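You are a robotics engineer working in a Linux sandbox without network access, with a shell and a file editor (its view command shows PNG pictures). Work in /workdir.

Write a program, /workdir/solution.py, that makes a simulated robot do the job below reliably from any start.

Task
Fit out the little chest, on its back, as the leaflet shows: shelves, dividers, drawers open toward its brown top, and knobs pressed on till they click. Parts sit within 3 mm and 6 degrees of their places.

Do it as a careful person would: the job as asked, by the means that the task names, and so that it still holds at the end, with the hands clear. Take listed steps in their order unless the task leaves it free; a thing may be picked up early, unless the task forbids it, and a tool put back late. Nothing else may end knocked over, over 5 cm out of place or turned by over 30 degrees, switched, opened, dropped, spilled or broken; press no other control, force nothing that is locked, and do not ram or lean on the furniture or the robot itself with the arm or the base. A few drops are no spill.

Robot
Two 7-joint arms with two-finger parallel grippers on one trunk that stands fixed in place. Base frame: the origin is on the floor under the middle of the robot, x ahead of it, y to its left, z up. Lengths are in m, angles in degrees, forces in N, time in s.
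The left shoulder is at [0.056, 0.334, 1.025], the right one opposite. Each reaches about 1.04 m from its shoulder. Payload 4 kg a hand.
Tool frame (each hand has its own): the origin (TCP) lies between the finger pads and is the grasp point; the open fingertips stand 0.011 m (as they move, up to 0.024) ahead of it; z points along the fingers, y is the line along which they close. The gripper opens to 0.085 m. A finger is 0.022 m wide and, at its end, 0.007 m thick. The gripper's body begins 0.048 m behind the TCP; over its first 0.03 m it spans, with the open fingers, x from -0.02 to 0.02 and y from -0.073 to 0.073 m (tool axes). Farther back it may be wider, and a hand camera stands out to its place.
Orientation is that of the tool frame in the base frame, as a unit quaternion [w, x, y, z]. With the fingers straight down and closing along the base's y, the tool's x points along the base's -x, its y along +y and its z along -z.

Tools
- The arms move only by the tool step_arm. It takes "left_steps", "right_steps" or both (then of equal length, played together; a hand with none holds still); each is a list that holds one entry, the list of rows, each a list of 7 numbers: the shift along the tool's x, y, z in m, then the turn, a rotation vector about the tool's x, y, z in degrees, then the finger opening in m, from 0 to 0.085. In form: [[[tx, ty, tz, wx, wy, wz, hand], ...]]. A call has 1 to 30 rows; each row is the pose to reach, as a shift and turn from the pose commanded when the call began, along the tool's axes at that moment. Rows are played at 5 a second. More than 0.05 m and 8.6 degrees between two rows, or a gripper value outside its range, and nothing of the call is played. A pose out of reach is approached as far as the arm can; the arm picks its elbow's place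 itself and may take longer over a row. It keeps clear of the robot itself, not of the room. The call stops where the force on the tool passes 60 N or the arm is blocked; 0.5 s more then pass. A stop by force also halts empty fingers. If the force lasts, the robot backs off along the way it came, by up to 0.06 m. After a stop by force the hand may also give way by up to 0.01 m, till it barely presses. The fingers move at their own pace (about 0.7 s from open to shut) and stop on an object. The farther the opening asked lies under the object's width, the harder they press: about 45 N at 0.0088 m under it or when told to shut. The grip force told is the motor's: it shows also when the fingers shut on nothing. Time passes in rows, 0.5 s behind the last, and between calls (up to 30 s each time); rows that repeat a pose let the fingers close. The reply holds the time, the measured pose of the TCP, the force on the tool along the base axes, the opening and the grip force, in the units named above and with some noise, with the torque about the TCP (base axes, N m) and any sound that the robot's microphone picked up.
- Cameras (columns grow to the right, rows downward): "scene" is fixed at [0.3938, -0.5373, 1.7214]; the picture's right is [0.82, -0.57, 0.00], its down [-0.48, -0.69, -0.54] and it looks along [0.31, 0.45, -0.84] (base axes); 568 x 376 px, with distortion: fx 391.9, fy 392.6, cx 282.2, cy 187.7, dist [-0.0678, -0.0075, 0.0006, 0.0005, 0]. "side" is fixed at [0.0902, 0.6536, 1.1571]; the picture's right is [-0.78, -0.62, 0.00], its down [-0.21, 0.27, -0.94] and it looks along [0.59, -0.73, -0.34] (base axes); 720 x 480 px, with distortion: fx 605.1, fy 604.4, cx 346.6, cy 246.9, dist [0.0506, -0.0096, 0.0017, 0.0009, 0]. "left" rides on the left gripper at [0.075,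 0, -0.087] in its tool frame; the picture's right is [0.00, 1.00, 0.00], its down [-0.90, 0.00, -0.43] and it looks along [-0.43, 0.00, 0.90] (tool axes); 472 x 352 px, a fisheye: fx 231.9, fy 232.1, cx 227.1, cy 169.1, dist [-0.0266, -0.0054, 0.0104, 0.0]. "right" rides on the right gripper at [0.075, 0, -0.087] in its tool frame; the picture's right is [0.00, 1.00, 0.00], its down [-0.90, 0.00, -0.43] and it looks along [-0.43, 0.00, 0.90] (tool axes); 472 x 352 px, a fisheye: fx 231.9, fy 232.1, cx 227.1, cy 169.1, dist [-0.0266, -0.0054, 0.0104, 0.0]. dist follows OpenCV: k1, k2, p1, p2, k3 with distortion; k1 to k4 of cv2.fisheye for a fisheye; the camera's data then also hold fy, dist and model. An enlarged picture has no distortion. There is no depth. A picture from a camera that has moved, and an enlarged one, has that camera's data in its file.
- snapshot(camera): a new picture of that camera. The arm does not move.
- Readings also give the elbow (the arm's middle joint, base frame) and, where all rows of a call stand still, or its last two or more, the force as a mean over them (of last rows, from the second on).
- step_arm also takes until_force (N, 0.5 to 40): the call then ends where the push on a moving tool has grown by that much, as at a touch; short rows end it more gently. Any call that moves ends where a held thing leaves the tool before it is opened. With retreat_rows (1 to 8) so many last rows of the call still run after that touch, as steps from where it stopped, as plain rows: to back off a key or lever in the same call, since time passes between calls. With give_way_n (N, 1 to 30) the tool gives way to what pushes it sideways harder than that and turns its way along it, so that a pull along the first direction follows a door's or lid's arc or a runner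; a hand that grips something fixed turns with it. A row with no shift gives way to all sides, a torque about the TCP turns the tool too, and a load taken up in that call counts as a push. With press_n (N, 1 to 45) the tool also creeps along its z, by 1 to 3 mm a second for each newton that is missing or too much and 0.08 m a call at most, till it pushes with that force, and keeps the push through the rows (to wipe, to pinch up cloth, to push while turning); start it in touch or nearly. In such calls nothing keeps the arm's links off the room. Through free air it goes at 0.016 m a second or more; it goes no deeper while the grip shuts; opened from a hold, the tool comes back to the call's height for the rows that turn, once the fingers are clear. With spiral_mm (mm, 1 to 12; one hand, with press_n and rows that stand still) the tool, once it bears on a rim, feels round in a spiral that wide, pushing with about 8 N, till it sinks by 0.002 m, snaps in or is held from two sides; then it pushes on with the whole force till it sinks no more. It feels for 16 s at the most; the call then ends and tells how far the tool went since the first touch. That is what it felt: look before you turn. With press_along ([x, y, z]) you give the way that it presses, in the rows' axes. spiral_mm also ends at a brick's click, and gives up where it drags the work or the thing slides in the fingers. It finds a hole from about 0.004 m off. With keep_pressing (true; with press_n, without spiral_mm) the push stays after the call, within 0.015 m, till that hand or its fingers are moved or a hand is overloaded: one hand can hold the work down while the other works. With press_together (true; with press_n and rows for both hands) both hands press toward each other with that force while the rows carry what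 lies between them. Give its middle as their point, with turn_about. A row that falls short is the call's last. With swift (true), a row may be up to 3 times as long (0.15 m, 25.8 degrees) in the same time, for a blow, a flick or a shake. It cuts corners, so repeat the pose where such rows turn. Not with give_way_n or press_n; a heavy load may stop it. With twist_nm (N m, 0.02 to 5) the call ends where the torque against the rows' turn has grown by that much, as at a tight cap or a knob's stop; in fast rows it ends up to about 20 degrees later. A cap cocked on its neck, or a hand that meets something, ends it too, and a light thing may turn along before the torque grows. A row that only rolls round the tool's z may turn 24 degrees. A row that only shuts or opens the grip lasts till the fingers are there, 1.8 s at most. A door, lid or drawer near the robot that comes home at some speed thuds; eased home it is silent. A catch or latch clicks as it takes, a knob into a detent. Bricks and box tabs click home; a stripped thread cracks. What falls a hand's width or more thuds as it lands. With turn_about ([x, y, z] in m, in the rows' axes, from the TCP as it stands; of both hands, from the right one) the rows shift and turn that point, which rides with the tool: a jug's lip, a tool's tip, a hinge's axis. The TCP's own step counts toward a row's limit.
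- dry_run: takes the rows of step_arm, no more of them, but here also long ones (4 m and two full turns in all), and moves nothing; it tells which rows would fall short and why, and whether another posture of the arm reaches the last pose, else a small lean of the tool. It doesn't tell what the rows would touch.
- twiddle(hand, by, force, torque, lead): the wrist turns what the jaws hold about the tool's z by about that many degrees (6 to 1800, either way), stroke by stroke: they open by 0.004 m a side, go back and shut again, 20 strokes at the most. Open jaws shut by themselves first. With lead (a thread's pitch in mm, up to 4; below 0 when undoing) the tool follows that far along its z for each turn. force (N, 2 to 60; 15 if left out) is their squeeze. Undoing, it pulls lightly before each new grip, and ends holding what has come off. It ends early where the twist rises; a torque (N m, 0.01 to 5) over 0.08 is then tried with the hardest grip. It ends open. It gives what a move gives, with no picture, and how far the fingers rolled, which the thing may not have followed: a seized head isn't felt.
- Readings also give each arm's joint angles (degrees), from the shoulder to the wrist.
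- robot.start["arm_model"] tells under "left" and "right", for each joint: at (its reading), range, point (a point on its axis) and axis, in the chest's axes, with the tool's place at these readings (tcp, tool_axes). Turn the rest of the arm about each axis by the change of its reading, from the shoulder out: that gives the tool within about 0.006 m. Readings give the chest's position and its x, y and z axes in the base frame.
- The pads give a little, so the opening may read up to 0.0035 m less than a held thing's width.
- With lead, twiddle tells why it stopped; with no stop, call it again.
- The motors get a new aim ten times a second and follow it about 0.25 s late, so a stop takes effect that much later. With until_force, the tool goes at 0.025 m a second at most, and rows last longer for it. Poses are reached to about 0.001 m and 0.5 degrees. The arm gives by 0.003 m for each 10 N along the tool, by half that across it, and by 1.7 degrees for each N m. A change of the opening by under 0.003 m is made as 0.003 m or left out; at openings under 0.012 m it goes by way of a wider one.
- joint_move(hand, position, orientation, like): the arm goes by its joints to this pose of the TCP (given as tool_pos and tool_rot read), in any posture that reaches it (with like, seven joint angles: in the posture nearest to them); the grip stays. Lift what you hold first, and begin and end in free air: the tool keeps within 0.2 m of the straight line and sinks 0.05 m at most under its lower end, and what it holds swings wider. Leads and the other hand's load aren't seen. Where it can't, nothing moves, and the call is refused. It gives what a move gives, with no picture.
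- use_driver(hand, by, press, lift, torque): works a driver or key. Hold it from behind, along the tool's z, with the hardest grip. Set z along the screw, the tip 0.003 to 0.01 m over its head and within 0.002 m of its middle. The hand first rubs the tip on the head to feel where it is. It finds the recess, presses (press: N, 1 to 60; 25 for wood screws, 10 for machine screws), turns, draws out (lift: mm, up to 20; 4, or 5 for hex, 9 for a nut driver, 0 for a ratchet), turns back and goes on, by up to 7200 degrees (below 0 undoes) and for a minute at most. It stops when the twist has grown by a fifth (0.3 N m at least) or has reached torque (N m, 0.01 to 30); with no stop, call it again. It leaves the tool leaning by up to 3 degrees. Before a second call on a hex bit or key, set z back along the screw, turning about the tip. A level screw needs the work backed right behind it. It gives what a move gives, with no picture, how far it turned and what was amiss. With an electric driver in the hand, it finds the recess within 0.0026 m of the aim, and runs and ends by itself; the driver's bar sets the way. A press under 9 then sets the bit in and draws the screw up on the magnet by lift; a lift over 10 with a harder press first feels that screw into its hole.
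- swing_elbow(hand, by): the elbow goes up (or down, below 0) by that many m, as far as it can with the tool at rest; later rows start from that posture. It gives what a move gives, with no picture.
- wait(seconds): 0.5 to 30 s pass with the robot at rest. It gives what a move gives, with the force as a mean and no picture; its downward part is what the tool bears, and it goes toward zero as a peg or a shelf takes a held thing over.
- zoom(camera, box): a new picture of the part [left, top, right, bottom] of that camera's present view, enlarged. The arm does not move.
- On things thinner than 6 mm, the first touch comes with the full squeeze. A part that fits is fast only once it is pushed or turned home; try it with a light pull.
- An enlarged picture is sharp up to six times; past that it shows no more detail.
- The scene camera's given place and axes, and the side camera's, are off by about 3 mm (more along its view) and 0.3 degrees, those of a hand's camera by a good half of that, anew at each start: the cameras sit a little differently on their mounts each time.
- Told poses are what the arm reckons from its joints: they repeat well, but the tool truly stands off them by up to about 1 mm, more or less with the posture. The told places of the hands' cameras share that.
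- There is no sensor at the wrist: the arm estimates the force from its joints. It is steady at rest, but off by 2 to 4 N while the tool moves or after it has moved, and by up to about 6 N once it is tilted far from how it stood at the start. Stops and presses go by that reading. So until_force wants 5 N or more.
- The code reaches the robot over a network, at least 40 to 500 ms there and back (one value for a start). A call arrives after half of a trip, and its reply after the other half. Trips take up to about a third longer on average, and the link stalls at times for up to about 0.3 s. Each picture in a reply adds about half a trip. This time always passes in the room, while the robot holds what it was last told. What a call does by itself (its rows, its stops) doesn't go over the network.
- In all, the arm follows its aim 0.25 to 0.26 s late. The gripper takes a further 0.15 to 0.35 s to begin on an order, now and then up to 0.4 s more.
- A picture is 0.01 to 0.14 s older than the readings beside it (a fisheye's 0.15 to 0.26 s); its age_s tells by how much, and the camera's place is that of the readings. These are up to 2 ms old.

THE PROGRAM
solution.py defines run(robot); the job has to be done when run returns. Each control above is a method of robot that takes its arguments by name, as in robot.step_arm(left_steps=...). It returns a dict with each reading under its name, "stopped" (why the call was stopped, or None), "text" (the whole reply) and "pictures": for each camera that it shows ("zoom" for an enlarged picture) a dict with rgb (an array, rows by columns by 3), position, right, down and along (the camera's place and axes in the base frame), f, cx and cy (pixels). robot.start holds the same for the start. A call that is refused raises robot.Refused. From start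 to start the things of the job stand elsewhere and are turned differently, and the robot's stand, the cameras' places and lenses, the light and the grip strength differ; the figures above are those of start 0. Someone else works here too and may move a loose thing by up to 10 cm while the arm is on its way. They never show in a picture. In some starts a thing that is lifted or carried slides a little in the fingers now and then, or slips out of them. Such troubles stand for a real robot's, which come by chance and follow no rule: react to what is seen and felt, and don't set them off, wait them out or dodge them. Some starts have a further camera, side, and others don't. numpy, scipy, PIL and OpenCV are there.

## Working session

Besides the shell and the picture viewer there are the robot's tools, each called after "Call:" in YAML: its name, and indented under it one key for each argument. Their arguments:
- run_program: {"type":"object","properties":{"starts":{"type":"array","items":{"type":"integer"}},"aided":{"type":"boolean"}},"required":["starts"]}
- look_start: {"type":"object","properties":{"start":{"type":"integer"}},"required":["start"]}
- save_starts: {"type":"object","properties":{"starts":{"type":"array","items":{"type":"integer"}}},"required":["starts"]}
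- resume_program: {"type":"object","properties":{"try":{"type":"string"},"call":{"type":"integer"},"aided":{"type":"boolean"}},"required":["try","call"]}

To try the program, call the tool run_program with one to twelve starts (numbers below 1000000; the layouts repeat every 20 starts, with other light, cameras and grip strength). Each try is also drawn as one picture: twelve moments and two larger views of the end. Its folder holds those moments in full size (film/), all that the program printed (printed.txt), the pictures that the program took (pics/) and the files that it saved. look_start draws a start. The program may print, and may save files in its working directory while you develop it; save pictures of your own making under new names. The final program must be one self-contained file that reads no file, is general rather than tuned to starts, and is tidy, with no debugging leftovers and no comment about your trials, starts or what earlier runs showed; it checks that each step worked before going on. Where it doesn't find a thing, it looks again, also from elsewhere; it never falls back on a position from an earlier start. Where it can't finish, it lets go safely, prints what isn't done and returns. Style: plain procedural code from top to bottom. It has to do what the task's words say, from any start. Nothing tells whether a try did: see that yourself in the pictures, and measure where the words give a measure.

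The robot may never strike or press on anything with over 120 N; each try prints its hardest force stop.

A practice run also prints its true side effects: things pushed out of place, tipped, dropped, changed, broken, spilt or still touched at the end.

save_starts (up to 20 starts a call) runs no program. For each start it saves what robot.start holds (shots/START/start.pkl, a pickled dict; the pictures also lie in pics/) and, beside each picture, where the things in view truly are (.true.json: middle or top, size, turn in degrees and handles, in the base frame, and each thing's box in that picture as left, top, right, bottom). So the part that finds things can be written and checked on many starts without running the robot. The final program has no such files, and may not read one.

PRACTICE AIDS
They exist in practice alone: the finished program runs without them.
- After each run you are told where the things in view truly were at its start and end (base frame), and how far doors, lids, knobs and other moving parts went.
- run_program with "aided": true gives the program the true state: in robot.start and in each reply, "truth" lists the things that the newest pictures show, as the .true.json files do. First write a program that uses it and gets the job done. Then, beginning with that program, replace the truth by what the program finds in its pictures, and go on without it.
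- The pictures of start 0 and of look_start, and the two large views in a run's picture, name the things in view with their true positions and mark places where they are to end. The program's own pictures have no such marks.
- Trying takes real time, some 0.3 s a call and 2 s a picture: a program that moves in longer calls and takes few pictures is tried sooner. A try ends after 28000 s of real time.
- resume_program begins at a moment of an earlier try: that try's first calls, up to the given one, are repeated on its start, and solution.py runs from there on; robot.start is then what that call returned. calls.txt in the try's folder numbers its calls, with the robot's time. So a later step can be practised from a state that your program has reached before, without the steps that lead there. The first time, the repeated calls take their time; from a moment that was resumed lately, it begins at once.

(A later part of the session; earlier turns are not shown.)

```bash
cd /workdir && wc -l src/*.py && cat src/a_head.py
```

```text
  528 src/a_head.py
  382 src/b_vision.py
  333 src/c_find.py
  214 src/d_plan.py
  394 src/e_work.py
   45 src/z_debug.py
 1896 total
"""Fit out the little chest as its leaflet shows: shelves, dividers, drawers, knobs.

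Poses are 4 x 4 matrices in the base frame, lengths are in m, angles in degrees.
The chest's frame lies in the middle of its rim, x toward the brown top, z up.
A part's frame lies in its middle, z up as it sits in the chest; a drawer is open toward its +y.
"""
from functools import lru_cache
from itertools import product
from types import SimpleNamespace

import cv2
import numpy as np
from scipy.optimize import least_squares
from scipy.spatial.transform import Rotation

X, Y, Z = np.eye(3)
HANDS = ("left", "right")

# The arms and hands.
UPPER_ARM, FOREARM, WRIST, STRETCH = 0.4208, 0.3144, 0.3095, 0.718
FULL_OPEN = 0.085
DOWN = np.diag([-1.0, 1.0, -1.0])

# The chest (half sizes) and the surfaces under it, from its rim.
INNER, OUTER, GROOVE_END, GROOVE, DEPTH, SLOT = (0.0705, 0.081), (0.0815, 0.092), 0.086, 0.0034, 0.050, 0.006
MAT_Z, TABLE_Z = -0.0615, -0.0705
MAT = ((-0.162, -0.42), (0.17, 0.42))
BENCH = ((-0.19, -0.60), (0.35, 0.50))
NOMINAL_RIM, RACK, ROOM_WALL = 0.83, 0.010, -0.615

# The parts, and the leaflet's steps: kind, colour, size, place in the chest.
PLATE, WALL, PEG_RADIUS, PEG_HEIGHT = 0.0102, 0.004, 0.003, 0.008
HEAD_RADIUS, HEAD_HEIGHT, DOME, STEM_RADIUS = 0.009, 0.009, 0.0024, 0.0073
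SHELF, DIVIDER, KNOB = (0.169, 0.006, 0.050), (0.042, 0.006, 0.056), (0.018, 0.018, 0.018)
SHELF_PLACES = [(0.0245, 0.0), (-0.0245, 0.0)]
DIVIDER_PLACES = [(0.049, -0.028), (0.049, 0.028), (0.0, 0.0)]
DRAWER_DEPTH, DRAWER_HEIGHT, DRAWER_SEAT, KNOB_SEAT = 0.0415, 0.060, -0.0194, 0.0393
DRAWERS = [("red", 0.0485, (0.049, 0.056)), ("yellow", 0.0485, (0.049, 0.0)), ("blue", 0.0485, (0.049, -0.056)),
           ("green", 0.0765, (0.0, 0.042)), ("pink", 0.0765, (0.0, -0.042)), ("purple", 0.1587, (-0.049, 0.0))]

S = SimpleNamespace()


# ---------------------------------------------------------------- geometry

def unit(v):
    return v / np.maximum(np.linalg.norm(v, axis=-1, keepdims=True), 1e-12)


def dot(a, b):
    return (a * b).sum(-1)


def turn(vector):
    """Rotation matrices for rotation vectors in degrees."""
    vector = np.asarray(vector, float)
    return Rotation.from_rotvec(vector.reshape(-1, 3), degrees=True).as_matrix().reshape(vector.shape + (3,))


def turn_of(R):
    """Rotation vectors in degrees for rotation matrices."""
    return Rotation.from_matrix(R.reshape(-1, 3, 3)).as_rotvec(degrees=True).reshape(R.shape[:-1])


def about(axis, angles):
    return turn(np.multiply.outer(angles, axis))


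def frame(position=(0, 0, 0), R=np.eye(3)):
    position = np.asarray(position, float)
    T = np.zeros(np.broadcast_shapes(position.shape[:-1], R.shape[:-2]) + (4, 4))
    T[..., :3, :3], T[..., :3, 3], T[..., 3, 3] = R, position, 1
    return T


def inverse(T):
    R = np.swapaxes(T[..., :3, :3], -1, -2)
    return frame(-(R @ T[..., :3, 3:])[..., 0], R)


def carry(T, points):
    """Points given in the frame T, in the frame that T is given in."""
    return points @ np.swapaxes(T[..., :3, :3], -1, -2) + T[..., None, :3, 3]


def shifted(T, by):
    return frame(T[..., :3, 3] + by, T[..., :3, :3])


def level(T):
    """The pose with the tilt taken out."""
    return frame(T[:3, 3], about(Z, np.degrees(np.arctan2(T[1, 0], T[0, 0]))))


def raised(T, by):
    return shifted(T, np.multiply.outer(by, Z))


def withdrawn(T, by):
    """Tool poses moved up as steeply as they can be without a shift along the fingers' closing."""
    return shifted(T, by * unit(Z - T[..., :3, 1] * T[..., 2:3, 1]))


def turned(T, vector, centre):
    R = turn(vector)
    return frame(centre + (R @ (T[..., :3, 3] - centre)[..., None])[..., 0], R @ T[..., :3, :3])


def apart(A, B):
    """Distance and angle between poses."""
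    trace = (A[..., :3, :3] * B[..., :3, :3]).sum((-1, -2))
    return np.linalg.norm(A[..., :3, 3] - B[..., :3, 3], axis=-1), np.degrees(np.arccos(np.clip((trace - 1) / 2, -1, 1)))


def between(A, B, share):
    share = np.asarray(share, float)[..., None]
    R = turn(share * turn_of(B[:3, :3] @ A[:3, :3].T)) @ A[:3, :3]
    return frame(A[:3, 3] + share * (B[:3, 3] - A[:3, 3]), R)


def grid(*ranges):
    return np.stack(np.meshgrid(*ranges, indexing="ij"), -1).reshape(-1, len(ranges))


def box(low, high, T=np.eye(4)):
    """A box as its pose and half sizes."""
    low, high = np.array(low, float), np.array(high, float)
    return T @ frame((low + high) / 2), np.abs(high - low) / 2


def skin(boxes, spacing, faces=1):
    """Points on the surface of boxes, or only on their edges, where two faces meet."""
    points = []
    for T, half in boxes:
        inside = grid(*[np.linspace(-h, h, int(np.ceil(2 * h / spacing)) + 1) for h in half])
        points.append(carry(T, inside[(np.abs(inside) > half - 1e-9).sum(1) >= faces]))
    return np.concatenate(points)


def gap(points, boxes, most=0.05):
    """The least distance of each cloud of points (..., n, 3) from the boxes, negative inside."""
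    least = np.full(points.shape[:-2], most)
    if not points.size:
        return least
    low, high = points.min(-2), points.max(-2)
    for T, half in boxes:
        reach = np.abs(T[:3, :3]) @ half + most
        near = ((low < T[:3, 3] + reach) & (high > T[:3, 3] - reach)).all(-1)
        if near.any():
            out = np.abs((points[near] - T[:3, 3]) @ T[:3, :3]) - half
            distance = np.sqrt((np.maximum(out, 0) ** 2).sum(-1)) + np.minimum(out.max(-1), 0)
            least[near] = np.minimum(least[near], distance.min(-1))
    return least


def free_share(eye, points, boxes, grow=0.0):
    """The share of the way from the eye to each point that lies before the first box."""
    share = np.ones(points.shape[:-1])
    for T, half in boxes:
        start, ray = (eye - T[:3, 3]) @ T[:3, :3], (points - eye) @ T[:3, :3]
        ray = np.where(np.abs(ray) < 1e-9, 1e-9, ray)
        a, b = (-half - grow - start) / ray, (half + grow - start) / ray
        enter, leave = np.minimum(a, b).max(-1), np.maximum(a, b).min(-1)
        share = np.where((enter < leave) & (enter > 0), np.minimum(share, enter), share)
    return share


def hidden(eye, points, boxes, grow=0.0):
    return free_share(eye, points, boxes, grow) < 0.99


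# ---------------------------------------------------------------- what stands in the way

def fingertip(opening):
    """How far the fingertips stand ahead of the TCP."""
    return np.sqrt(0.05715 ** 2 - (opening / 2 - 0.0054) ** 2) - 0.0325


def finger_boxes(opening):
    tip, inner = fingertip(opening), opening / 2
    return [box((-0.011, side * inner, tip - 0.038), (0.011, side * (inner + thick), tip - short))
            for side in (-1, 1) for thick, short in ((0.0075, 0), (0.014, 0.014))]


def body_boxes(opening):
    tip, inner = fingertip(opening), opening / 2
    boxes = [box((-0.02, -0.04, -0.08), (0.02, 0.04, -0.048)),
             box((-0.04, -0.042, -0.16), (0.04, 0.042, -0.08)),
             box((-0.057, -0.02, -0.122), (-0.04, 0.02, -0.082)),
             box((0.04, -0.047, -0.166), (0.08, 0.047, -0.136))]
    for side in (-1, 1):
        boxes.append(box((-0.02, side * (inner + 0.002), tip - 0.058), (0.02, side * min(inner + 0.033, 0.073), tip - 0.038)))
        boxes.append(box((-0.02, side * 0.005, -0.08), (0.02, side * min(inner + 0.058, 0.073), tip - 0.058)))
    return boxes


def hand_at(pose, opening):
    return [(pose @ T, half) for T, half in finger_boxes(opening) + body_boxes(opening)]


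@lru_cache(None)
def hand_points(opening):
    """Points on the hand, its camera and the wrist, in the tool's frame."""
    camera = box((0.066, -0.016, -0.116), (0.099, 0.016, -0.08))
    wrist = box((-0.04, -0.04, -0.35), (0.04, 0.04, -0.19))
    return np.concatenate([skin(finger_boxes(opening), 0.012), skin(body_boxes(opening) + [camera], 0.04),
                           skin([wrist], 0.08)])


def chest_boxes(T):
    """The chest's walls, back, brown top and feet, and the battens that hold it."""
    boxes = [box((-OUTER[0], -OUTER[1], MAT_Z), (OUTER[0], OUTER[1], -DEPTH), T),
             box((OUTER[0], -0.098, MAT_Z), (OUTER[0] + 0.007, 0.098, 0.002), T),
             box((-0.096, -0.052, MAT_Z), (0.102, 0.052, MAT_Z + 0.012), T),
             box((-0.05, -0.106, MAT_Z), (0.05, 0.106, MAT_Z + 0.012), T)]
    for side in (-1, 1):
        boxes.append(box((side * INNER[0], -OUTER[1], MAT_Z), (side * OUTER[0], OUTER[1], 0), T))
        boxes.append(box((-OUTER[0], side * INNER[1], MAT_Z), (OUTER[0], side * OUTER[1], 0), T))
        boxes.append(box((-0.104, side * 0.06, MAT_Z), (-OUTER[0], side * 0.084, -0.004), T))
    return boxes


def ground_boxes():
    return [box(MAT[0] + (TABLE_Z,), MAT[1] + (MAT_Z,), S.bench), box((-0.18, -0.62, -0.2), (0.6, 1.0, TABLE_Z), S.bench)]


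def room_boxes():
    """The leaflet, the oven, the crockery and the wall round the bench."""
    easel = S.bench @ frame((0.183, 0, TABLE_Z), about(Y, 33))
    return [box((0, -0.12, 0), (0.15, 0.345, 0.32), easel),
            box((0.33, -0.48, TABLE_Z), (0.7, -0.11, 0.19), S.bench),
            box((0.23, 0.335, TABLE_Z), (0.7, 0.9, 0.03), S.bench),
            box((-1.0, -0.9, -0.8), (1.0, ROOM_WALL, 1.0), S.bench)]


def part_boxes(part, pose):
    boxes = [(pose, part.half)]
    if part.kind == "knob":
        boxes = [(pose @ frame(R=R), part.half * (1, 0.42, 1)) for R in about(Z, np.arange(0, 180, 45))]
    if part.kind == "drawer":
        top = part.half[2]
        boxes.append(box((-PEG_RADIUS, -PEG_RADIUS, top), (PEG_RADIUS, PEG_RADIUS, top + PEG_HEIGHT), pose))
    return boxes


def loose_boxes(but=None):
    held = [load.part for load in S.load.values() if load]
    return [b for part in S.parts if part.pose is not None and part is not but and not any(part is h for h in held)
            for b in part_boxes(part, part.pose)]


def obstacles(but=None):
    """Everything that stands on the bench, without the bench itself."""
    if S.chest is None:
        return []
    return chest_boxes(S.chest) + room_boxes() + S.racks + loose_boxes(but)


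# ---------------------------------------------------------------- the arms

def posture(hand, T):
    """The arm's stretch and angles at tool poses, with the elbow up."""
    arm = T[..., :3, 3] - WRIST * T[..., :3, 2] - S.shoulder[hand]
    stretch = np.linalg.norm(arm, axis=-1)
    elbow = np.arccos(np.clip((stretch ** 2 - UPPER_ARM ** 2 - FOREARM ** 2) / (2 * UPPER_ARM * FOREARM), -1, 1))
    pitch = np.arccos(arm[..., 2] / stretch) - np.arctan2(FOREARM * np.sin(elbow), UPPER_ARM + FOREARM * np.cos(elbow))
    ahead = unit(arm * (1, 1, 0))
    forearm, across = ahead * np.sin(pitch + elbow)[..., None] + Z * np.cos(pitch + elbow)[..., None], np.cross(Z, ahead)
    x, y, z = np.moveaxis(T[..., :3, :3], -1, 0)
    twist, bend = np.arctan2(dot(across, z), dot(np.cross(across, forearm), z)), np.arccos(np.clip(dot(forearm, z), -1, 1))
    roll = np.arctan2(dot(forearm, y), dot(forearm, x))
    angles = np.degrees(np.stack([np.arctan2(arm[..., 1], arm[..., 0]), pitch, 0 * pitch, elbow, twist, bend, -roll], -1))
    return SimpleNamespace(stretch=stretch, angles=angles, twist=angles[..., 4], bend=angles[..., 5], roll=np.degrees(roll),
                           elbow_y=S.shoulder[hand][1] + UPPER_ARM * np.sin(pitch) * ahead[..., 1])


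def swept(hand, start, goal):
    """The tool's poses while the joints go evenly from one pose to another."""
    first, last = posture(hand, np.array([start, goal])).angles
    poses = frame(S.shoulder[hand])
    for angles, axis, length in zip(np.linspace(first, last, 25).T, (Z, Y, Z, Y, Z, Y, Z), (0, UPPER_ARM, 0, FOREARM, 0, WRIST, 0)):
        poses = poses @ frame(R=about(axis, angles)) @ frame(length * Z)
    return poses @ frame(R=about(Z, 180))


def strain(hand, T):
    """How awkward tool poses are for the arm; infinite where it can't take them."""
    arm = posture(hand, T)
    lean = np.degrees(np.arccos(np.clip(-T[..., 2, 2], -1, 1)))
    wall = ROOM_WALL + (0 if S.bench is None else S.bench[1, 3])
    possible = ((arm.stretch > 0.3) & (arm.stretch < STRETCH) & (arm.bend > 22) & (arm.bend < 111) & (arm.elbow_y > wall + 0.09)
                & (np.abs(arm.twist) < 100) & (np.abs(arm.roll) < 152) & (lean < 72))
    cost = (lean / 35) ** 2 + 0.3 * (arm.roll / 150) ** 2 + (arm.roll / 150) ** 4 + np.maximum(arm.stretch - 0.69, 0) * 20 + np.maximum(40 - arm.bend, 0) / 20
    return np.where(possible, cost, np.inf)


def within_reach(hand, poses):
    """The poses, with the tool leaning outward where the arm is too short for them."""
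    for _ in range(4):
        excess = np.maximum(posture(hand, poses).stretch - STRETCH - 0.002, 0)
        axis = unit(np.cross(poses[..., :3, 2], poses[..., :3, 3] - S.shoulder[hand]))
        poses = turned(poses, axis * np.degrees(excess / WRIST)[..., None], poses[..., :3, 3])
    return poses


def tool(hand):
    w, x, y, z = S.reading[hand + "_tool_rot"]
    return frame(S.arm_error[hand] + S.reading[hand + "_tool_pos"], Rotation.from_quat([x, y, z, w]).as_matrix())


def straight(start, goal, step=0.04, swing=7.5):
    distance, angle = apart(start, goal)
    count = int(max(distance / step, angle / swing)) + 1
    return list(between(start, goal, np.arange(1, count + 1) / count))


def along(poses):
    """Rows that lead through the poses."""
    return [row for start, goal in zip(poses, poses[1:]) for row in straight(start, goal)]


def play(hand, poses, opening=None, touching=False, **options):
    """Move the tool through the poses; False if the arm was stopped on the way."""
    if opening is not None:
        S.opening[hand] = float(np.clip(opening, 0, FULL_OPEN))
    for first in range(0, len(poses), 30):
        steps = inverse(S.aim[hand]) @ np.array(poses[first:first + 30])
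        rows = np.c_[steps[:, :3, 3], turn_of(steps[:, :3, :3]), np.full(len(steps), S.opening[hand])]
        S.reading = S.robot.step_arm(**{hand + "_steps": [rows.tolist()]}, **options)
        S.clicks += any(sound in S.reading["text"] for sound in ("snap", "click"))
        aim = poses[first:first + 30][-1]
        distance, angle = apart(aim, tool(hand))
        log_move(hand, aim, len(rows), touching, options)  #DBG
        if S.reading["stopped"]:
            S.aim[hand] = tool(hand)
            return False
        if touching:
            S.aim[hand] = aim
        else:
            S.aim[hand] = between(aim, tool(hand), 0.35 if distance < 0.0016 and angle < 0.8 else 1.0)
            if distance > 0.01 or angle > 5:
                return False
    return True


def move(hand, goal, opening=None, step=0.04, rest=0, **options):
    """Move the tool in a straight line and stay there for some rows."""
    return play(hand, straight(S.aim[hand], goal, step) + [goal] * rest, opening, **options)


def grip(hand, opening, touching=True):
    """Set the fingers' opening and tell the width that they reached."""
    play(hand, [S.aim[hand]], opening, touching)
    return S.reading[hand + "_grip_width"]


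def route(hand, goal, opening):
    """Poses over the tool and over the goal, just high enough for the swing between them to clear everything."""
    start, load = S.aim[hand], S.load[hand]
    points = hand_points(opening)
    if load:
        points = np.concatenate([points, carry(load.hold, skin([(np.eye(4), load.part.half)], 0.02))])
    boxes = obstacles() + (ground_boxes() if S.chest is not None else [])
    best = -np.inf, None
    for height in min(start[2, 3], goal[2, 3]) + np.arange(0, 0.22, 0.015):
        ends = within_reach(hand, np.array([raised(pose, max(height - pose[2, 3], 0)) for pose in (start, goal)]))
        room = gap(carry(swept(hand, *ends), points), boxes).min()
        if room > best[0] + 0.002:
            best = room, ends
        if room > 0.02:
            break
    return best[1]


def swing(hand, goal):
    """Go to a pose by the joints, with the elbow up; False if the arm didn't get there."""
    x, y, z, w = Rotation.from_matrix(goal[:3, :3]).as_quat()
    like = posture(hand, goal).angles * ((-1, 1, 1, 1, 1, 1, 1) if hand == "left" else (1, 1, -1, 1, -1, 1, -1))
    try:
        S.reading = S.robot.joint_move(hand=hand, position=(goal[:3, 3] - S.arm_error[hand]).tolist(), orientation=[w, x, y, z], like=like.tolist())
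    except S.robot.Refused as refusal:
        log("REFUSED", refusal)  #DBG
        return play(hand, along(swept(hand, S.aim[hand], goal)))
    log_move(hand, goal, 0, False, {"joint": 1})  #DBG
    S.aim[hand] = tool(hand) if S.reading["stopped"] else goal
    return not S.reading["stopped"]


def cross(hand, goal, opening, rest=1):
    """Take the tool up, across and down to a pose; False if it didn't get there."""
    start = S.aim[hand]
    first, last = route(hand, goal, max(opening, S.opening[hand]))
    if (first[2, 3] > start[2, 3] or opening != S.opening[hand]) and not play(hand, straight(start, first), opening):
        return False
    return swing(hand, last) and move(hand, goal, rest=rest)


def other(hand):
    return HANDS[hand == "left"]


def side_of(hand):
    return 1 if hand == "left" else -1


def rest_pose(hand):
    """Where a hand is out of the other's way all over the bench."""
    return frame((0.33, side_of(hand) * 0.4, 0.97), about(Z, side_of(hand) * -60) @ DOWN)


def watch_pose(hand):
    """Where a hand's camera sees, between its open fingers, what the other hand does at the chest."""
    place = S.chest[:3, 3] + (-0.17, side_of(hand) * 0.31, 0.18)
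    sight = unit(S.chest[:3, 3] + 0.03 * Z - place)
    y = unit(np.cross(Z, sight))
    z = about(y, 40) @ sight
    return frame(place, np.c_[np.cross(y, z), y, z])


def stand_by(hand, station):
    if apart(S.aim[hand], station)[0] > 0.02:
        cross(hand, station, FULL_OPEN, 0)


def make_room(hand, goal):
    """Send the other arm to its own side if it is near the way."""
    side = -side_of(hand)
    own, theirs = (side * np.r_[poses[:, 1, 3], poses[:, 1, 3] - WRIST * poses[:, 1, 2]]
                   for poses in (np.array([S.aim[hand], goal]), S.aim[other(hand)][None]))
    if theirs.min() - own.max() < 0.23:
        near = S.chest is not None and own.max() < side * S.chest[1, 3] + 0.08
        stand_by(other(hand), (watch_pose if near else rest_pose)(other(hand)))


def travel(hand, goal, opening=None):
    """Take the tool to a pose in free air, with the other arm out of the way; False if it didn't get there."""
    make_room(hand, goal)
    for _ in range(2):
        if cross(hand, goal, S.opening[hand] if opening is None else opening):
            return True
        if S.load[hand] and not holding(hand):
            break
    return False


def holding(hand):
    """Whether the fingers still have their load between them."""
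    return S.load[hand] is not None and S.reading[hand + "_grip_width"] > 0.002


def wake(robot):
    S.robot, S.reading = robot, robot.start
    S.arm_error = {hand: np.zeros(3) for hand in HANDS}
    S.aim = {hand: tool(hand) for hand in HANDS}
    S.opening = {hand: FULL_OPEN for hand in HANDS}
    S.load = {hand: None for hand in HANDS}
    trunk = np.array(robot.start["chest position"])
    S.shoulder = {hand: trunk + robot.start["arm_model"][hand]["point"][1] for hand in HANDS}
    S.lens = {hand: robot.start["pictures"][hand] for hand in HANDS}
    S.mount = {hand: inverse(tool(hand)) @ told_camera(S.lens[hand]) for hand in HANDS}
    S.mount_error = {hand: np.eye(4) for hand in HANDS}
    S.gain = {hand: np.ones(3) for hand in HANDS}
    S.chest, S.bench, S.parts, S.racks, S.clicks, S.rounds = None, None, [], [], 0, 0


# ---------------------------------------------------------------- taking pictures

def told_camera(picture):
    u, _, v = np.linalg.svd(np.array([picture["right"], picture["down"], picture["along"]]).T)
    return frame(picture["position"], u @ v)


def picture(hand, points):
    """An enlarged picture from a hand's camera that takes in the points."""
    lens = S.lens[hand]
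    local = carry(inverse(tool(hand) @ S.mount[hand]), np.asarray(points))
    radius = np.maximum(np.hypot(local[:, 0], local[:, 1]), 1e-9)
    pixels = local[:, :2] * (lens["f"] * np.arctan2(radius, local[:, 2]) / radius)[:, None] + (lens["cx"], lens["cy"])
    rows, columns = lens["rgb"].shape[:2]
    limit = 0.72 * lens["f"]
    least, most = (max(lens["cx"] - limit, 0), 0), (min(lens["cx"] + limit, columns - 1), min(lens["cy"] + 0.62 * lens["f"], rows - 1))
    low = np.clip(pixels.min(0), least, np.subtract(most, 60))
    high = np.clip(pixels.max(0), low + 60, most)
    shot = S.robot.zoom(camera=hand, box=[int(v) for v in (*low, *high)])["pictures"]["zoom"]
    view = SimpleNamespace(hand=hand, rgb=np.asarray(shot["rgb"]), told=told_camera(shot), f=shot["f"],
                           centre=np.array([shot["cx"], shot["cy"]]), opening=S.reading[hand + "_grip_width"],
                           fix=np.eye(4), maps={})
    log_view(view)  #DBG
    return view


def ball(centre, radius):
    return np.asarray(centre) + radius * unit(grid(*[(-1.0, 0.0, 1.0)] * 3))


def lookout(hands, point, distance, toward, roll):
    """A hand and its pose from which the camera sees the point from about one of the directions given."""
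    angles = grid(np.arange(0, 360, 15), np.arange(-40, 61, 10), (-30, -15, 0, 15, 30))
    R = about(Z, angles[:, 0]) @ DOWN @ about(X, angles[:, 2]) @ about(Y, angles[:, 1])
    boxes = obstacles() + (ground_boxes() if S.chest is not None else [])
    best = None
    for hand in hands:
        sight = R @ S.mount[hand][:3, :3] @ unit(np.array([0, -0.25, 1]))
        poses = frame(point - distance * sight - R @ S.mount[hand][:3, 3], R)
        wrist = posture(hand, poses).roll
        effort = np.maximum(np.abs(wrist - posture(hand, S.aim[hand]).roll) / 200, apart(poses, S.aim[hand])[0])
        askew = np.degrees(np.arccos(np.clip(-sight @ unit(np.atleast_2d(toward)).T, -1, 1))).min(1)
        cost = 0.3 * strain(hand, poses) + 1.5 * effort + (askew / 14) ** 2
        if roll is not None:
            cost += ((wrist - roll) / 25) ** 2
        order = np.argsort(cost)[:120]
        eyes = (poses[order] @ S.mount[hand])[:, :3, 3]
        walls = [b for b in boxes if gap(point[None], [b]) > 0.025]
        cost = cost[order] + 4 * np.array([hidden(eye, point, walls) for eye in eyes])
        cost[gap(carry(poses[order], hand_points(FULL_OPEN)), boxes) < 0.025] = np.inf
        if np.isfinite(cost.min()) and (best is None or cost.min() < best[0]):
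            best = cost.min(), hand, poses[order[cost.argmin()]]
    return best and best[1:]


def look(hands, point, radius, distance, toward=Z, roll=None):
    """Go and take a picture of the point's surroundings; None if no hand can."""
    for scale in (1.0, 1.3, 1.7):
        found = lookout([hand for hand in hands if not S.load[hand]], point, distance * scale, toward, roll)
        if found:
            travel(*found, FULL_OPEN)
            return picture(found[0], ball(point, radius))
    return None
```

```bash
cd /workdir && cat src/b_vision.py
```

```text
# ---------------------------------------------------------------- how things look

# Middle hue, spread of hue, least and most saturation.
HUES = {"red": (2, 11, 0.3, 1), "yellow": (50, 11, 0.6, 1), "green": (126, 22, 0.26, 1), "blue": (222, 18, 0.17, 1),
        "purple": (271, 22, 0.17, 1), "pink": (333, 17, 0.14, 1), "wood": (33, 16, 0.24, 0.68)}
CREAM, BEVEL = np.array([1.04, 1.0, 0.915]), 0.0005


def line(start, end, first, second, radius=0.0, crease=True):
    """Samples of an edge between faces with the normals given: point, direction, normals, rounding, whether it is a crease."""
    start, end = np.array(start, float), np.array(end, float)
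    length = np.linalg.norm(end - start)
    share = np.linspace(0.0012 / length, 1 - 0.0012 / length, max(int(length / 0.0022), 2))[:, None]
    return [np.r_[point, (end - start) / length, first, second, radius, crease] for point in start + share * (end - start)]


def box_edges(low, high):
    edges, middle, half = [], (low + high) / 2, (high - low) / 2
    for k in range(3):
        along, a, b = np.roll(np.eye(3), -k, 0)
        for first, second in ((a, b), (a, -b), (-a, b), (-a, -b)):
            edges += line(middle + (first + second - along) * half, middle + (first + second + along) * half, first, second, BEVEL)
    return edges


def drum_edges(radius, low, high, ends, bevel=0.0002):
    """The outline of an upright cylinder, with the rims of the ends named."""
    edges = []
    for R in about(Z, np.arange(0, 360, 90)):
        corner = R @ (X + Y) * radius
        edges += line(corner + low * Z, corner + high * Z, R @ X, R @ Y, radius, False)
    for R in about(Z, np.linspace(0, 360, int(12 + 3000 * radius), endpoint=False)):
        edges += [np.r_[R @ X * radius + (high if end > 0 else low) * Z, R @ Y, R @ X, end * Z, bevel, True] for end in ends]
    return edges


def box_faces(low, high, colour, spacing=0.007, weight=1.0):
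    """Samples of a box's faces: point, normal and area, with the colour's name."""
    low, high = np.array(low, float), np.array(high, float)
    counts = np.ceil((high - low) / spacing).astype(int)
    middles = [a + (b - a) * (np.arange(n) + 0.5) / n for a, b, n in zip(low, high, counts)]
    faces = []
    for k in range(3):
        for side, level in ((-1, low[k]), (1, high[k])):
            points = grid(*[[level] if i == k else middles[i] for i in range(3)])
            area = np.prod(np.delete(high - low, k)) / len(points) * weight
            faces += [(np.r_[point, side * np.eye(3)[k], area], colour) for point in points]
    return faces


def shape(edges, faces, boxes):
    """A thing's looks, with the samples shuffled so that any part of them is spread all over it."""
    order = np.random.default_rng(0).permutation
    edges, faces = order(np.array(edges)), [faces[i] for i in order(len(faces))]
    patches = np.array([face for face, _ in faces])
    names, colours = np.unique([colour for _, colour in faces], return_inverse=True)
    return SimpleNamespace(edge=edges[:, :3], along=edges[:, 3:6], first=edges[:, 6:9], second=edges[:, 9:12],
                           radius=edges[:, 12:13], crease=edges[:, 13] > 0, face=patches[:, :3], normal=patches[:, 3:6],
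                           area=patches[:, 6] / patches[:, 6].sum(), names=names, colour=colours, boxes=boxes)


def chest_shape():
    edges, faces = [], []
    rows = [-INNER[0]] + [x + side * GROOVE for x, _ in sorted(SHELF_PLACES) for side in (-1, 1)] + [INNER[0]]
    edges += line((-OUTER[0], -OUTER[1], 0), (-OUTER[0], OUTER[1], 0), Z, -X)
    for side in (-1, 1):
        edges += line((side * INNER[0], -INNER[1], 0), (side * INNER[0], INNER[1], 0), Z, -side * X)
        edges += line((-OUTER[0], side * OUTER[1], 0), (OUTER[0], side * OUTER[1], 0), Z, side * Y)
        for k, (a, b) in enumerate(zip(rows, rows[1:])):
            y = side * (GROOVE_END if k % 2 else INNER[1])
            edges += line((a, y, 0), (b, y, 0), Z, -side * Y)
        for k, x in enumerate(rows[1:-1]):
            edges += line((x, side * INNER[1], 0), (x, side * GROOVE_END, 0), Z, -X if k % 2 else X)
        for x, y in DIVIDER_PLACES:
            edges += line((x - 0.021, y + side * GROOVE, -DEPTH), (x + 0.021, y + side * GROOVE, -DEPTH), Z, -side * Y)
        faces += box_faces((side * 0.076 - 0.004, -0.09, -0.01), (side * 0.076 + 0.004, 0.09, 0), "white", 0.01)
        faces += box_faces((-0.07, side * 0.0865 - 0.004, -0.01), (0.07, side * 0.0865 + 0.004, 0), "white", 0.01)
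    faces += box_faces((0.083, -0.095, -0.01), (0.087, 0.095, 0.002), "wood", 0.01, 4)
    return shape(edges, [face for face in faces if face[0][5] > 0], [])


def board_shape(half, racked):
    """A board; one in its rack is sunk in it, lit on top and shaded on its sides."""
    low = racked * RACK * Z - half
    faces = box_faces(low, half, "shaded" if racked else "wood", 0.008)
    if racked:
        faces = [face for face in faces if face[0][5] == 0] + [face for face in box_faces(low, half, "lit", 0.003, 5) if face[0][5] > 0]
    return shape(box_edges(low, half), faces, [(np.eye(4), half)])


def drawer_shape(half, colour):
    w, d, h = half
    joint = h - PLATE
    edges = box_edges(-half, half) + drum_edges(PEG_RADIUS, h, h + PEG_HEIGHT, (1,), 0.0012)
    for side in (-1, 1):
        edges += line((-w, side * d, joint), (w, side * d, joint), side * Y, side * Y)
        edges += line((side * w, -d, joint), (side * w, d, joint), side * X, side * X)
        edges += line((side * (w - WALL), d, WALL - h), (side * (w - WALL), d, joint), Y, Y)
    edges += line((WALL - w, d, WALL - h), (w - WALL, d, WALL - h), Y, Y)
    faces = [face for face in box_faces((-w, -d, joint), half, colour, 0.006, 2.5) if face[0][5] >= 0]
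    faces += [face for face in box_faces(-half, (w, d, joint), "wood", 0.01) if face[0][5] <= 0]
    return shape(edges, faces, [(np.eye(4), half)])


def knob_shape():
    top = KNOB[2] / 2
    neck = top - HEAD_HEIGHT
    edges = drum_edges(HEAD_RADIUS, neck, top - DOME, (-1, 1)) + drum_edges(STEM_RADIUS, -top, neck, (-1,))
    edges += [np.r_[R @ X * PEG_RADIUS - top * Z, R @ Y, -Z, -Z, 0, True] for R in about(Z, np.arange(0, 360, 24))]
    outline = np.array([(0.0045, -top), (0.0067, -top), (0.0067, neck), (0.0084, neck), (0.0084, top - DOME), (0.0055, top - 0.001), (0, top)])
    faces = []
    for R, (start, end) in product(about(Z, np.arange(0, 360, 30)), zip(outline, outline[1:])):
        for radius, height in start + np.outer((0.2, 0.8), end - start):
            out, up = unit(end - start)[::-1] * (1, -1)
            faces.append((np.r_[R @ (radius, 0, height), R @ (out, 0, up), radius * np.linalg.norm(end - start)], "white"))
    boxes = [box((-0.96 * radius, -0.26 * radius, low), (0.96 * radius, 0.26 * radius, high), frame(R=R))
             for radius, low, high in ((HEAD_RADIUS, neck, top - DOME), (STEM_RADIUS, -top, neck), (0.006, 0, top - 0.001))
             for R in about(Z, np.arange(0, 180, 30))]
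    return shape(edges, faces, boxes)


# ---------------------------------------------------------------- reading pictures

def camera(view):
    return view.fix @ shifted(view.told, S.arm_error[view.hand]) @ S.mount_error[view.hand]


def hand_boxes(view):
    return hand_at(view.fix @ shifted(view.told, S.arm_error[view.hand]) @ inverse(S.mount[view.hand]), view.opening)


def unhidden(view):
    """1 for the pixels that the hand and the room's things leave free, 0 for the others."""
    if "free" not in view.maps:
        rows, columns = view.rgb.shape[:2]
        pixels = grid(np.arange(2, rows, 4), np.arange(2, columns, 4))[:, ::-1]
        T = camera(view)
        rays = np.c_[(pixels - view.centre) / view.f, np.ones(len(pixels))] @ T[:3, :3].T
        ends = T[:3, 3] + rays * ((T[2, 3] - NOMINAL_RIM) / np.maximum(-rays[:, 2], 0.05))[:, None]
        covered = hidden(T[:3, 3], T[:3, 3] + 0.2 * rays, hand_boxes(view), 0.001)
        if S.bench is not None:
            covered |= hidden(T[:3, 3], ends, room_boxes())
        view.maps["free"] = cv2.resize(np.float32(~covered).reshape(-1, len(range(2, columns, 4))), (columns, rows))
    return view.maps["free"]


def balance(view):
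    """Take the colour cast of a hand's camera from a picture of the cream chest on its green mat."""
    pixels = shades(view).reshape(-1, 3)
    pixels = pixels[(pixels.max(1) < 250) & (pixels.max(1) > 60) & (pixels.min(1) > 0.7 * pixels.max(1))]
    if len(pixels) > 1000:
        tints = pixels / pixels[:, 1:2]
        cream = np.median(tints[np.argsort(-tints.sum(1))[len(tints) // 25:len(tints) // 5]], 0)
        gain = np.clip(CREAM / cream, 0.88, 1.12)
        S.gain[view.hand] = gain / gain.min()


def paint(view, colour):
    """1 for the pixels of a colour, -1 for others, 0 where glare or the hand hides it."""
    if colour not in view.maps:
        rgb = np.float32(np.minimum(shades(view) * S.gain[view.hand] / 255, 1))
        hue, saturation, value = cv2.split(cv2.cvtColor(rgb, cv2.COLOR_RGB2HSV))
        greenish = (rgb[..., 1] - (rgb[..., 0] + rgb[..., 2]) / 2) / (value + 0.01)
        white = (saturation < 0.21) & (greenish < 0.042) & (value > 0.3)
        if colour == "white":
            found = np.where(white, 1, -1)
        elif colour in ("lit", "shaded"):
            wood = np.float32(paint(view, "wood") > 0)
            around = [cv2.GaussianBlur(image, (0, 0), 0.05 * view.f) + 1e-6 for image in (wood * value, wood)]
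            light = np.tanh(7 * (value * around[1] / around[0] - 1))
            found = np.where(wood > 0, light if colour == "lit" else -light, -1)
        else:
            middle, spread, least, most = HUES[colour]
            match = (np.abs((hue - middle + 180) % 360 - 180) < spread) & (saturation > least) & (saturation <= most)
            found = np.where(match & (value > 0.06), 1, np.where(white & (colour != "wood"), 0.4, -1))
        view.maps[colour] = np.float32(found) * unhidden(view)
    return view.maps[colour]


def shades(view):
    """The picture without its finest grain."""
    if "shades" not in view.maps:
        view.maps["shades"] = cv2.GaussianBlur(np.float32(view.rgb), (0, 0), 0.7)
    return view.maps["shades"]


def ridges(view, blur):
    """The edges of the picture as vectors of twice their angle, spread over so many pixels."""
    level = int(np.clip(np.round(2 * np.log2(max(blur, 1))), 0, 8))
    if level not in view.maps:
        across, down = (cv2.Sobel(np.log(shades(view) + 40), -1, k, 1 - k, scale=0.125) for k in (1, 0))
        xx, yy, xy = (across * across).mean(2), (down * down).mean(2), (across * down).mean(2)
        power = xx + yy
        scale = unhidden(view) / (cv2.dilate(power, np.ones((3, 3))) + 0.02 ** 2)
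        sigma = 2 ** (level / 2)
        spread = cv2.GaussianBlur(np.dstack([(xx - yy) * scale, 2 * xy * scale]), (0, 0), sigma)
        view.maps[level] = np.tanh(spread * (0.5 + sigma))
    return view.maps[level]


def pixel_index(view, local):
    """Rows and columns of points given in the camera's frame, and whether they lie in the picture."""
    pixels = np.rint(local[..., :2] / np.maximum(local[..., 2:], 0.01) * view.f + view.centre).astype(int)
    inside = np.clip(pixels, 0, np.array(view.rgb.shape[1::-1]) - 1)
    return inside[..., 1], inside[..., 0], (inside == pixels).all(-1)


def likeness(looks, poses, views, blur, most=300):
    """How well a thing at each of the poses agrees with the pictures' colours and edges."""
    total, count = np.zeros((2, len(poses)))
    creases = np.flatnonzero(looks.crease)[:most]
    edge, along, first, second = (a[creases] for a in (looks.edge, looks.along, looks.first, looks.second))
    face, normal, area, colour = (a[:most] for a in (looks.face, looks.normal, looks.area, looks.colour))
    for view in views:
        row, column, inside = pixel_index(view, carry(inverse(camera(view)), poses[:, :3, 3]))
        if len(views) > 1 and not inside.any():
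            continue
        count += inside * unhidden(view)[row, column]
        paints = np.array([paint(view, name) for name in looks.names])
        distance = np.linalg.norm(poses[:, :3, 3].mean(0) - camera(view)[:3, 3])
        directions = ridges(view, blur * view.f / distance)
        for start in range(0, len(poses), 500):
            T = inverse(camera(view)) @ poses[start:start + 500]
            eye = inverse(T)[:, :3, 3]
            local, way = carry(T, edge), along @ np.swapaxes(T[:, :3, :3], 1, 2)
            du, dv = (way[..., k] - local[..., k] / np.maximum(local[..., 2], 0.01) * way[..., 2] for k in (0, 1))
            row, column, inside = pixel_index(view, local)
            seen = inside & ((eye @ first.T > dot(edge, first)) | (eye @ second.T > dot(edge, second)))
            found, length = directions[row, column], np.hypot(du, dv) + 1e-6
            sharp = (found[..., 0] * (dv * dv - du * du) - found[..., 1] * 2 * du * dv) / length ** 2
            row, column, inside = pixel_index(view, carry(T, face))
            facing = np.maximum(eye @ normal.T - dot(face, normal), 0) / np.linalg.norm(eye, axis=1)[:, None]
            total[start:start + 500] += (2 * (seen * np.minimum(length, 1) * (sharp - 0.1)).mean(1)
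                                         + 2 * (inside * facing * paints[colour, row, column]) @ area / area.sum())
    return total / np.maximum(count, min(len(views), 2))


def edges_seen(looks, pose, view, reach, blockers):
    """For each visible sample of a thing's edges: its place, the way across it, how far off the picture has it, and a weight."""
    T = camera(view)
    eye = carry(inverse(pose), T[None, :3, 3])[0]
    sight = unit(eye - looks.edge + looks.radius * (looks.first + looks.second))
    a, b = dot(sight, looks.first)[:, None], dot(sight, looks.second)[:, None]
    bulge = np.where(a * b < 0, unit(np.abs(b) * looks.first + np.abs(a) * looks.second), unit(looks.first + looks.second))
    own = looks.edge + looks.radius * (bulge - looks.first - looks.second)
    seen = (np.maximum(a, b)[:, 0] > 0.04) & (looks.crease | (a * b < 0)[:, 0])
    seen &= ~hidden(eye, own + 0.0006 * bulge + 0.001 * sight, looks.boxes)
    points, along = carry(pose, own[seen]), looks.along[seen] @ pose[:3, :3].T
    local = carry(inverse(T), points)
    pixels = local[:, :2] / np.maximum(local[:, 2:], 0.01) * view.f + view.centre
    across = np.cross(along, unit(points - T[:3, 3]))
    seen = ((pixels > 3) & (pixels < np.array(view.rgb.shape[1::-1]) - 4)).all(1) & (np.linalg.norm(across, axis=1) > 0.25)
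    seen &= ~hidden(T[:3, 3], points, hand_boxes(view) + blockers, 0.0005)
    points, pixels, depth, across = points[seen], pixels[seen], local[seen, 2], unit(across[seen])
    if not len(points):
        return SimpleNamespace(points=points, across=across, offset=depth, weight=depth, pixel=depth, bloom=depth, pixels=pixels)
    slope = (across @ T[:3, :3])[:, :2]
    pixel = depth / view.f * np.linalg.norm(slope, axis=1)
    normal = unit(slope)
    span = max(reach / np.median(pixel), 1.5)
    steps = np.arange(-np.ceil(span) - 1, np.ceil(span) + 1.1, 0.5)
    profile = 0
    for aside in (-2, -1, 0, 1, 2):
        probe = np.float32((pixels + aside * normal[:, ::-1] * (1, -1))[:, None] + steps[:, None] * normal[:, None])
        profile = profile + cv2.remap(shades(view), probe[..., 0], probe[..., 1], cv2.INTER_CUBIC, borderMode=cv2.BORDER_REPLICATE) / 5
    rise = np.sqrt(((profile[:, 2:] - profile[:, :-2]) ** 2).mean(2))
    before, here, after = rise[:, :-2], rise[:, 1:-1], rise[:, 2:]
    offsets = steps[2:-2] + 0.25 * np.clip((before - after) / np.minimum(before - 2 * here + after, -1e-9), -1, 1)
    contrast = here / (profile[:, 2:-2].mean(2) + 40)
    contrast *= (here >= before) & (here > after) & (contrast > 0.009)
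    rows, best = np.arange(len(points)), (contrast / (contrast + 0.05) * np.exp(-0.7 * (offsets / span) ** 2)).argmax(1)
    burnt = np.clip((profile - 235) / 18, 0, 1).mean(2)
    bloom = burnt[rows, np.maximum(best - 3, 0)] - burnt[rows, np.minimum(best + 7, len(steps) - 1)]
    contrast = contrast[rows, best]
    return SimpleNamespace(points=points, across=across, offset=offsets[rows, best] * pixel, pixel=pixel, bloom=bloom * pixel,
                           weight=contrast ** 2 / (contrast ** 2 + 0.018 ** 2), pixels=pixels)


def levers(found, T):
    """How a small shift and turn along the axes of the frame T move the edges across themselves."""
    across = found.across @ T[:3, :3]
    return np.c_[across, np.radians(np.cross(carry(inverse(T), found.points), across))]


def nudge(step):
    return frame(step[..., :3], turn(step[..., 3:]))


def difference(A, B):
    """The shift and turn from A to B along the axes of A."""
    T = inverse(A) @ B
    return np.concatenate([T[..., :3, 3], turn_of(T[..., :3, :3])], -1)


def gathered(found, *names):
    return [np.concatenate([getattr(f, name) for f in found]) for name in names]


def solve(lever, found, prior, spread, reach):
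    """The step that puts the edges where the pictures have them; stray edges count little."""
    offset, weight, pixel, bloom = gathered(found, "offset", "weight", "pixel", "bloom")
    lever, prior, spread = np.c_[lever, bloom], np.r_[prior, 0.3], np.r_[spread, 0.3]
    noise = np.hypot(0.0003, 0.8 * pixel)
    step = np.zeros(len(spread))
    for width in reach * np.array([2, 1, 0.7, 0.5, 0.4]):
        trust = weight / noise ** 2 / (1 + ((offset - lever @ step) / np.maximum(width, 0.5 * noise)) ** 2)
        step = np.linalg.solve((lever.T * trust) @ lever + np.diag(spread ** -2.0), (lever.T * trust) @ offset + prior / spread ** 2)
    log_solve(step, offset - lever @ step, weight, pixel)  #DBG
    return step[:-1]


def support(found):
    """The share of the edges in sight that the pictures bear out."""
    offset, weight, pixel, bloom = gathered(found, "offset", "weight", "pixel", "bloom")
    return (weight * np.exp(-((offset - 0.4 * bloom) / np.hypot(0.0005, pixel)) ** 2)).sum() / (len(offset) + 5)


def fit(looks, pose, views, spread, blockers=(), expected=None, reaches=(0.002, 0.0012, 0.0008, 0.0006)):
    """A thing's pose from its edges, held near the expected one by the spread, and the edges' support."""
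    expected = pose if expected is None else expected
    for reach in reaches:
        found = [edges_seen(looks, pose, view, reach, list(blockers)) for view in views]
        lever = np.concatenate([levers(f, pose) for f in found])
        pose = pose @ nudge(solve(lever, found, difference(pose, expected), np.array(spread), reach))
    return pose, support([edges_seen(looks, pose, view, reaches[-1], list(blockers)) for view in views])


def polish(looks, pose, views, spread, blockers, expected=None):
    """Like fit, but with further starts round the best pose for as long as the edges' support is weak."""
    expected = pose if expected is None else expected
    random = np.random.default_rng(3)
    best = fit(looks, pose, views, spread, blockers, expected)
    for _ in range(16):
        if best[1] > 0.8:
            break
        start = best[0] @ nudge(0.5 * random.normal(size=6) * spread)
        best = max(best, fit(looks, start, views, spread, blockers, expected, (0.005, 0.003, 0.002, 0.001, 0.0006)), key=lambda found: found[1])
    return best


def home_in(looks, pose, views, spread, rounds=(0.003, 0.002, 0.0013, 0.001)):
    """The likeliest pose near a given one, by ever closer samples."""
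    random = np.random.default_rng(1)
    middle, width = np.zeros(6), np.array(spread, float)
    for blur in rounds:
        steps = np.r_[[middle], middle + random.normal(size=(160, 6)) * width]
        merit = likeness(looks, pose @ nudge(steps), views, blur, 160) - 0.004 * ((steps / spread) ** 2).sum(1)
        best = steps[np.argsort(-merit)[:10]]
        middle, width = best[:5].mean(0), 0.6 * best.std(0) + 0.25 * width
    return pose @ nudge(middle)


def distinct(poses, merit, count, distance=0.008, angle=25):
    """The best few of the poses that differ from each other."""
    kept = []
    poses = poses[np.argsort(-merit)]
    while len(poses) and len(kept) < count:
        kept.append(poses[0])
        far, turned_by = apart(poses, poses[0])
        poses = poses[(far > distance) | (turned_by > angle)]
    return kept


def sift(looks, poses, views, blur, allowed, count, distance):
    """The few likeliest of very many poses, among those that are allowed."""
    for most, kept in ((25, 3000), (80, 400)):
        if len(poses) > kept:
            poses = poses[np.argsort(-likeness(looks, poses, views, blur, most))[:kept]]
        if allowed:
            poses = poses[allowed(poses)]
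    return distinct(poses, likeness(looks, poses, views, blur), count, distance) if len(poses) else []


def coloured(points, views, colour):
    """In how many of the pictures each point has the colour."""
    count = np.zeros(points.shape[:-1])
    for view in views:
        row, column, inside = pixel_index(view, carry(inverse(camera(view)), points))
        count += inside & (paint(view, colour)[row, column] > 0.5)
    return count
```

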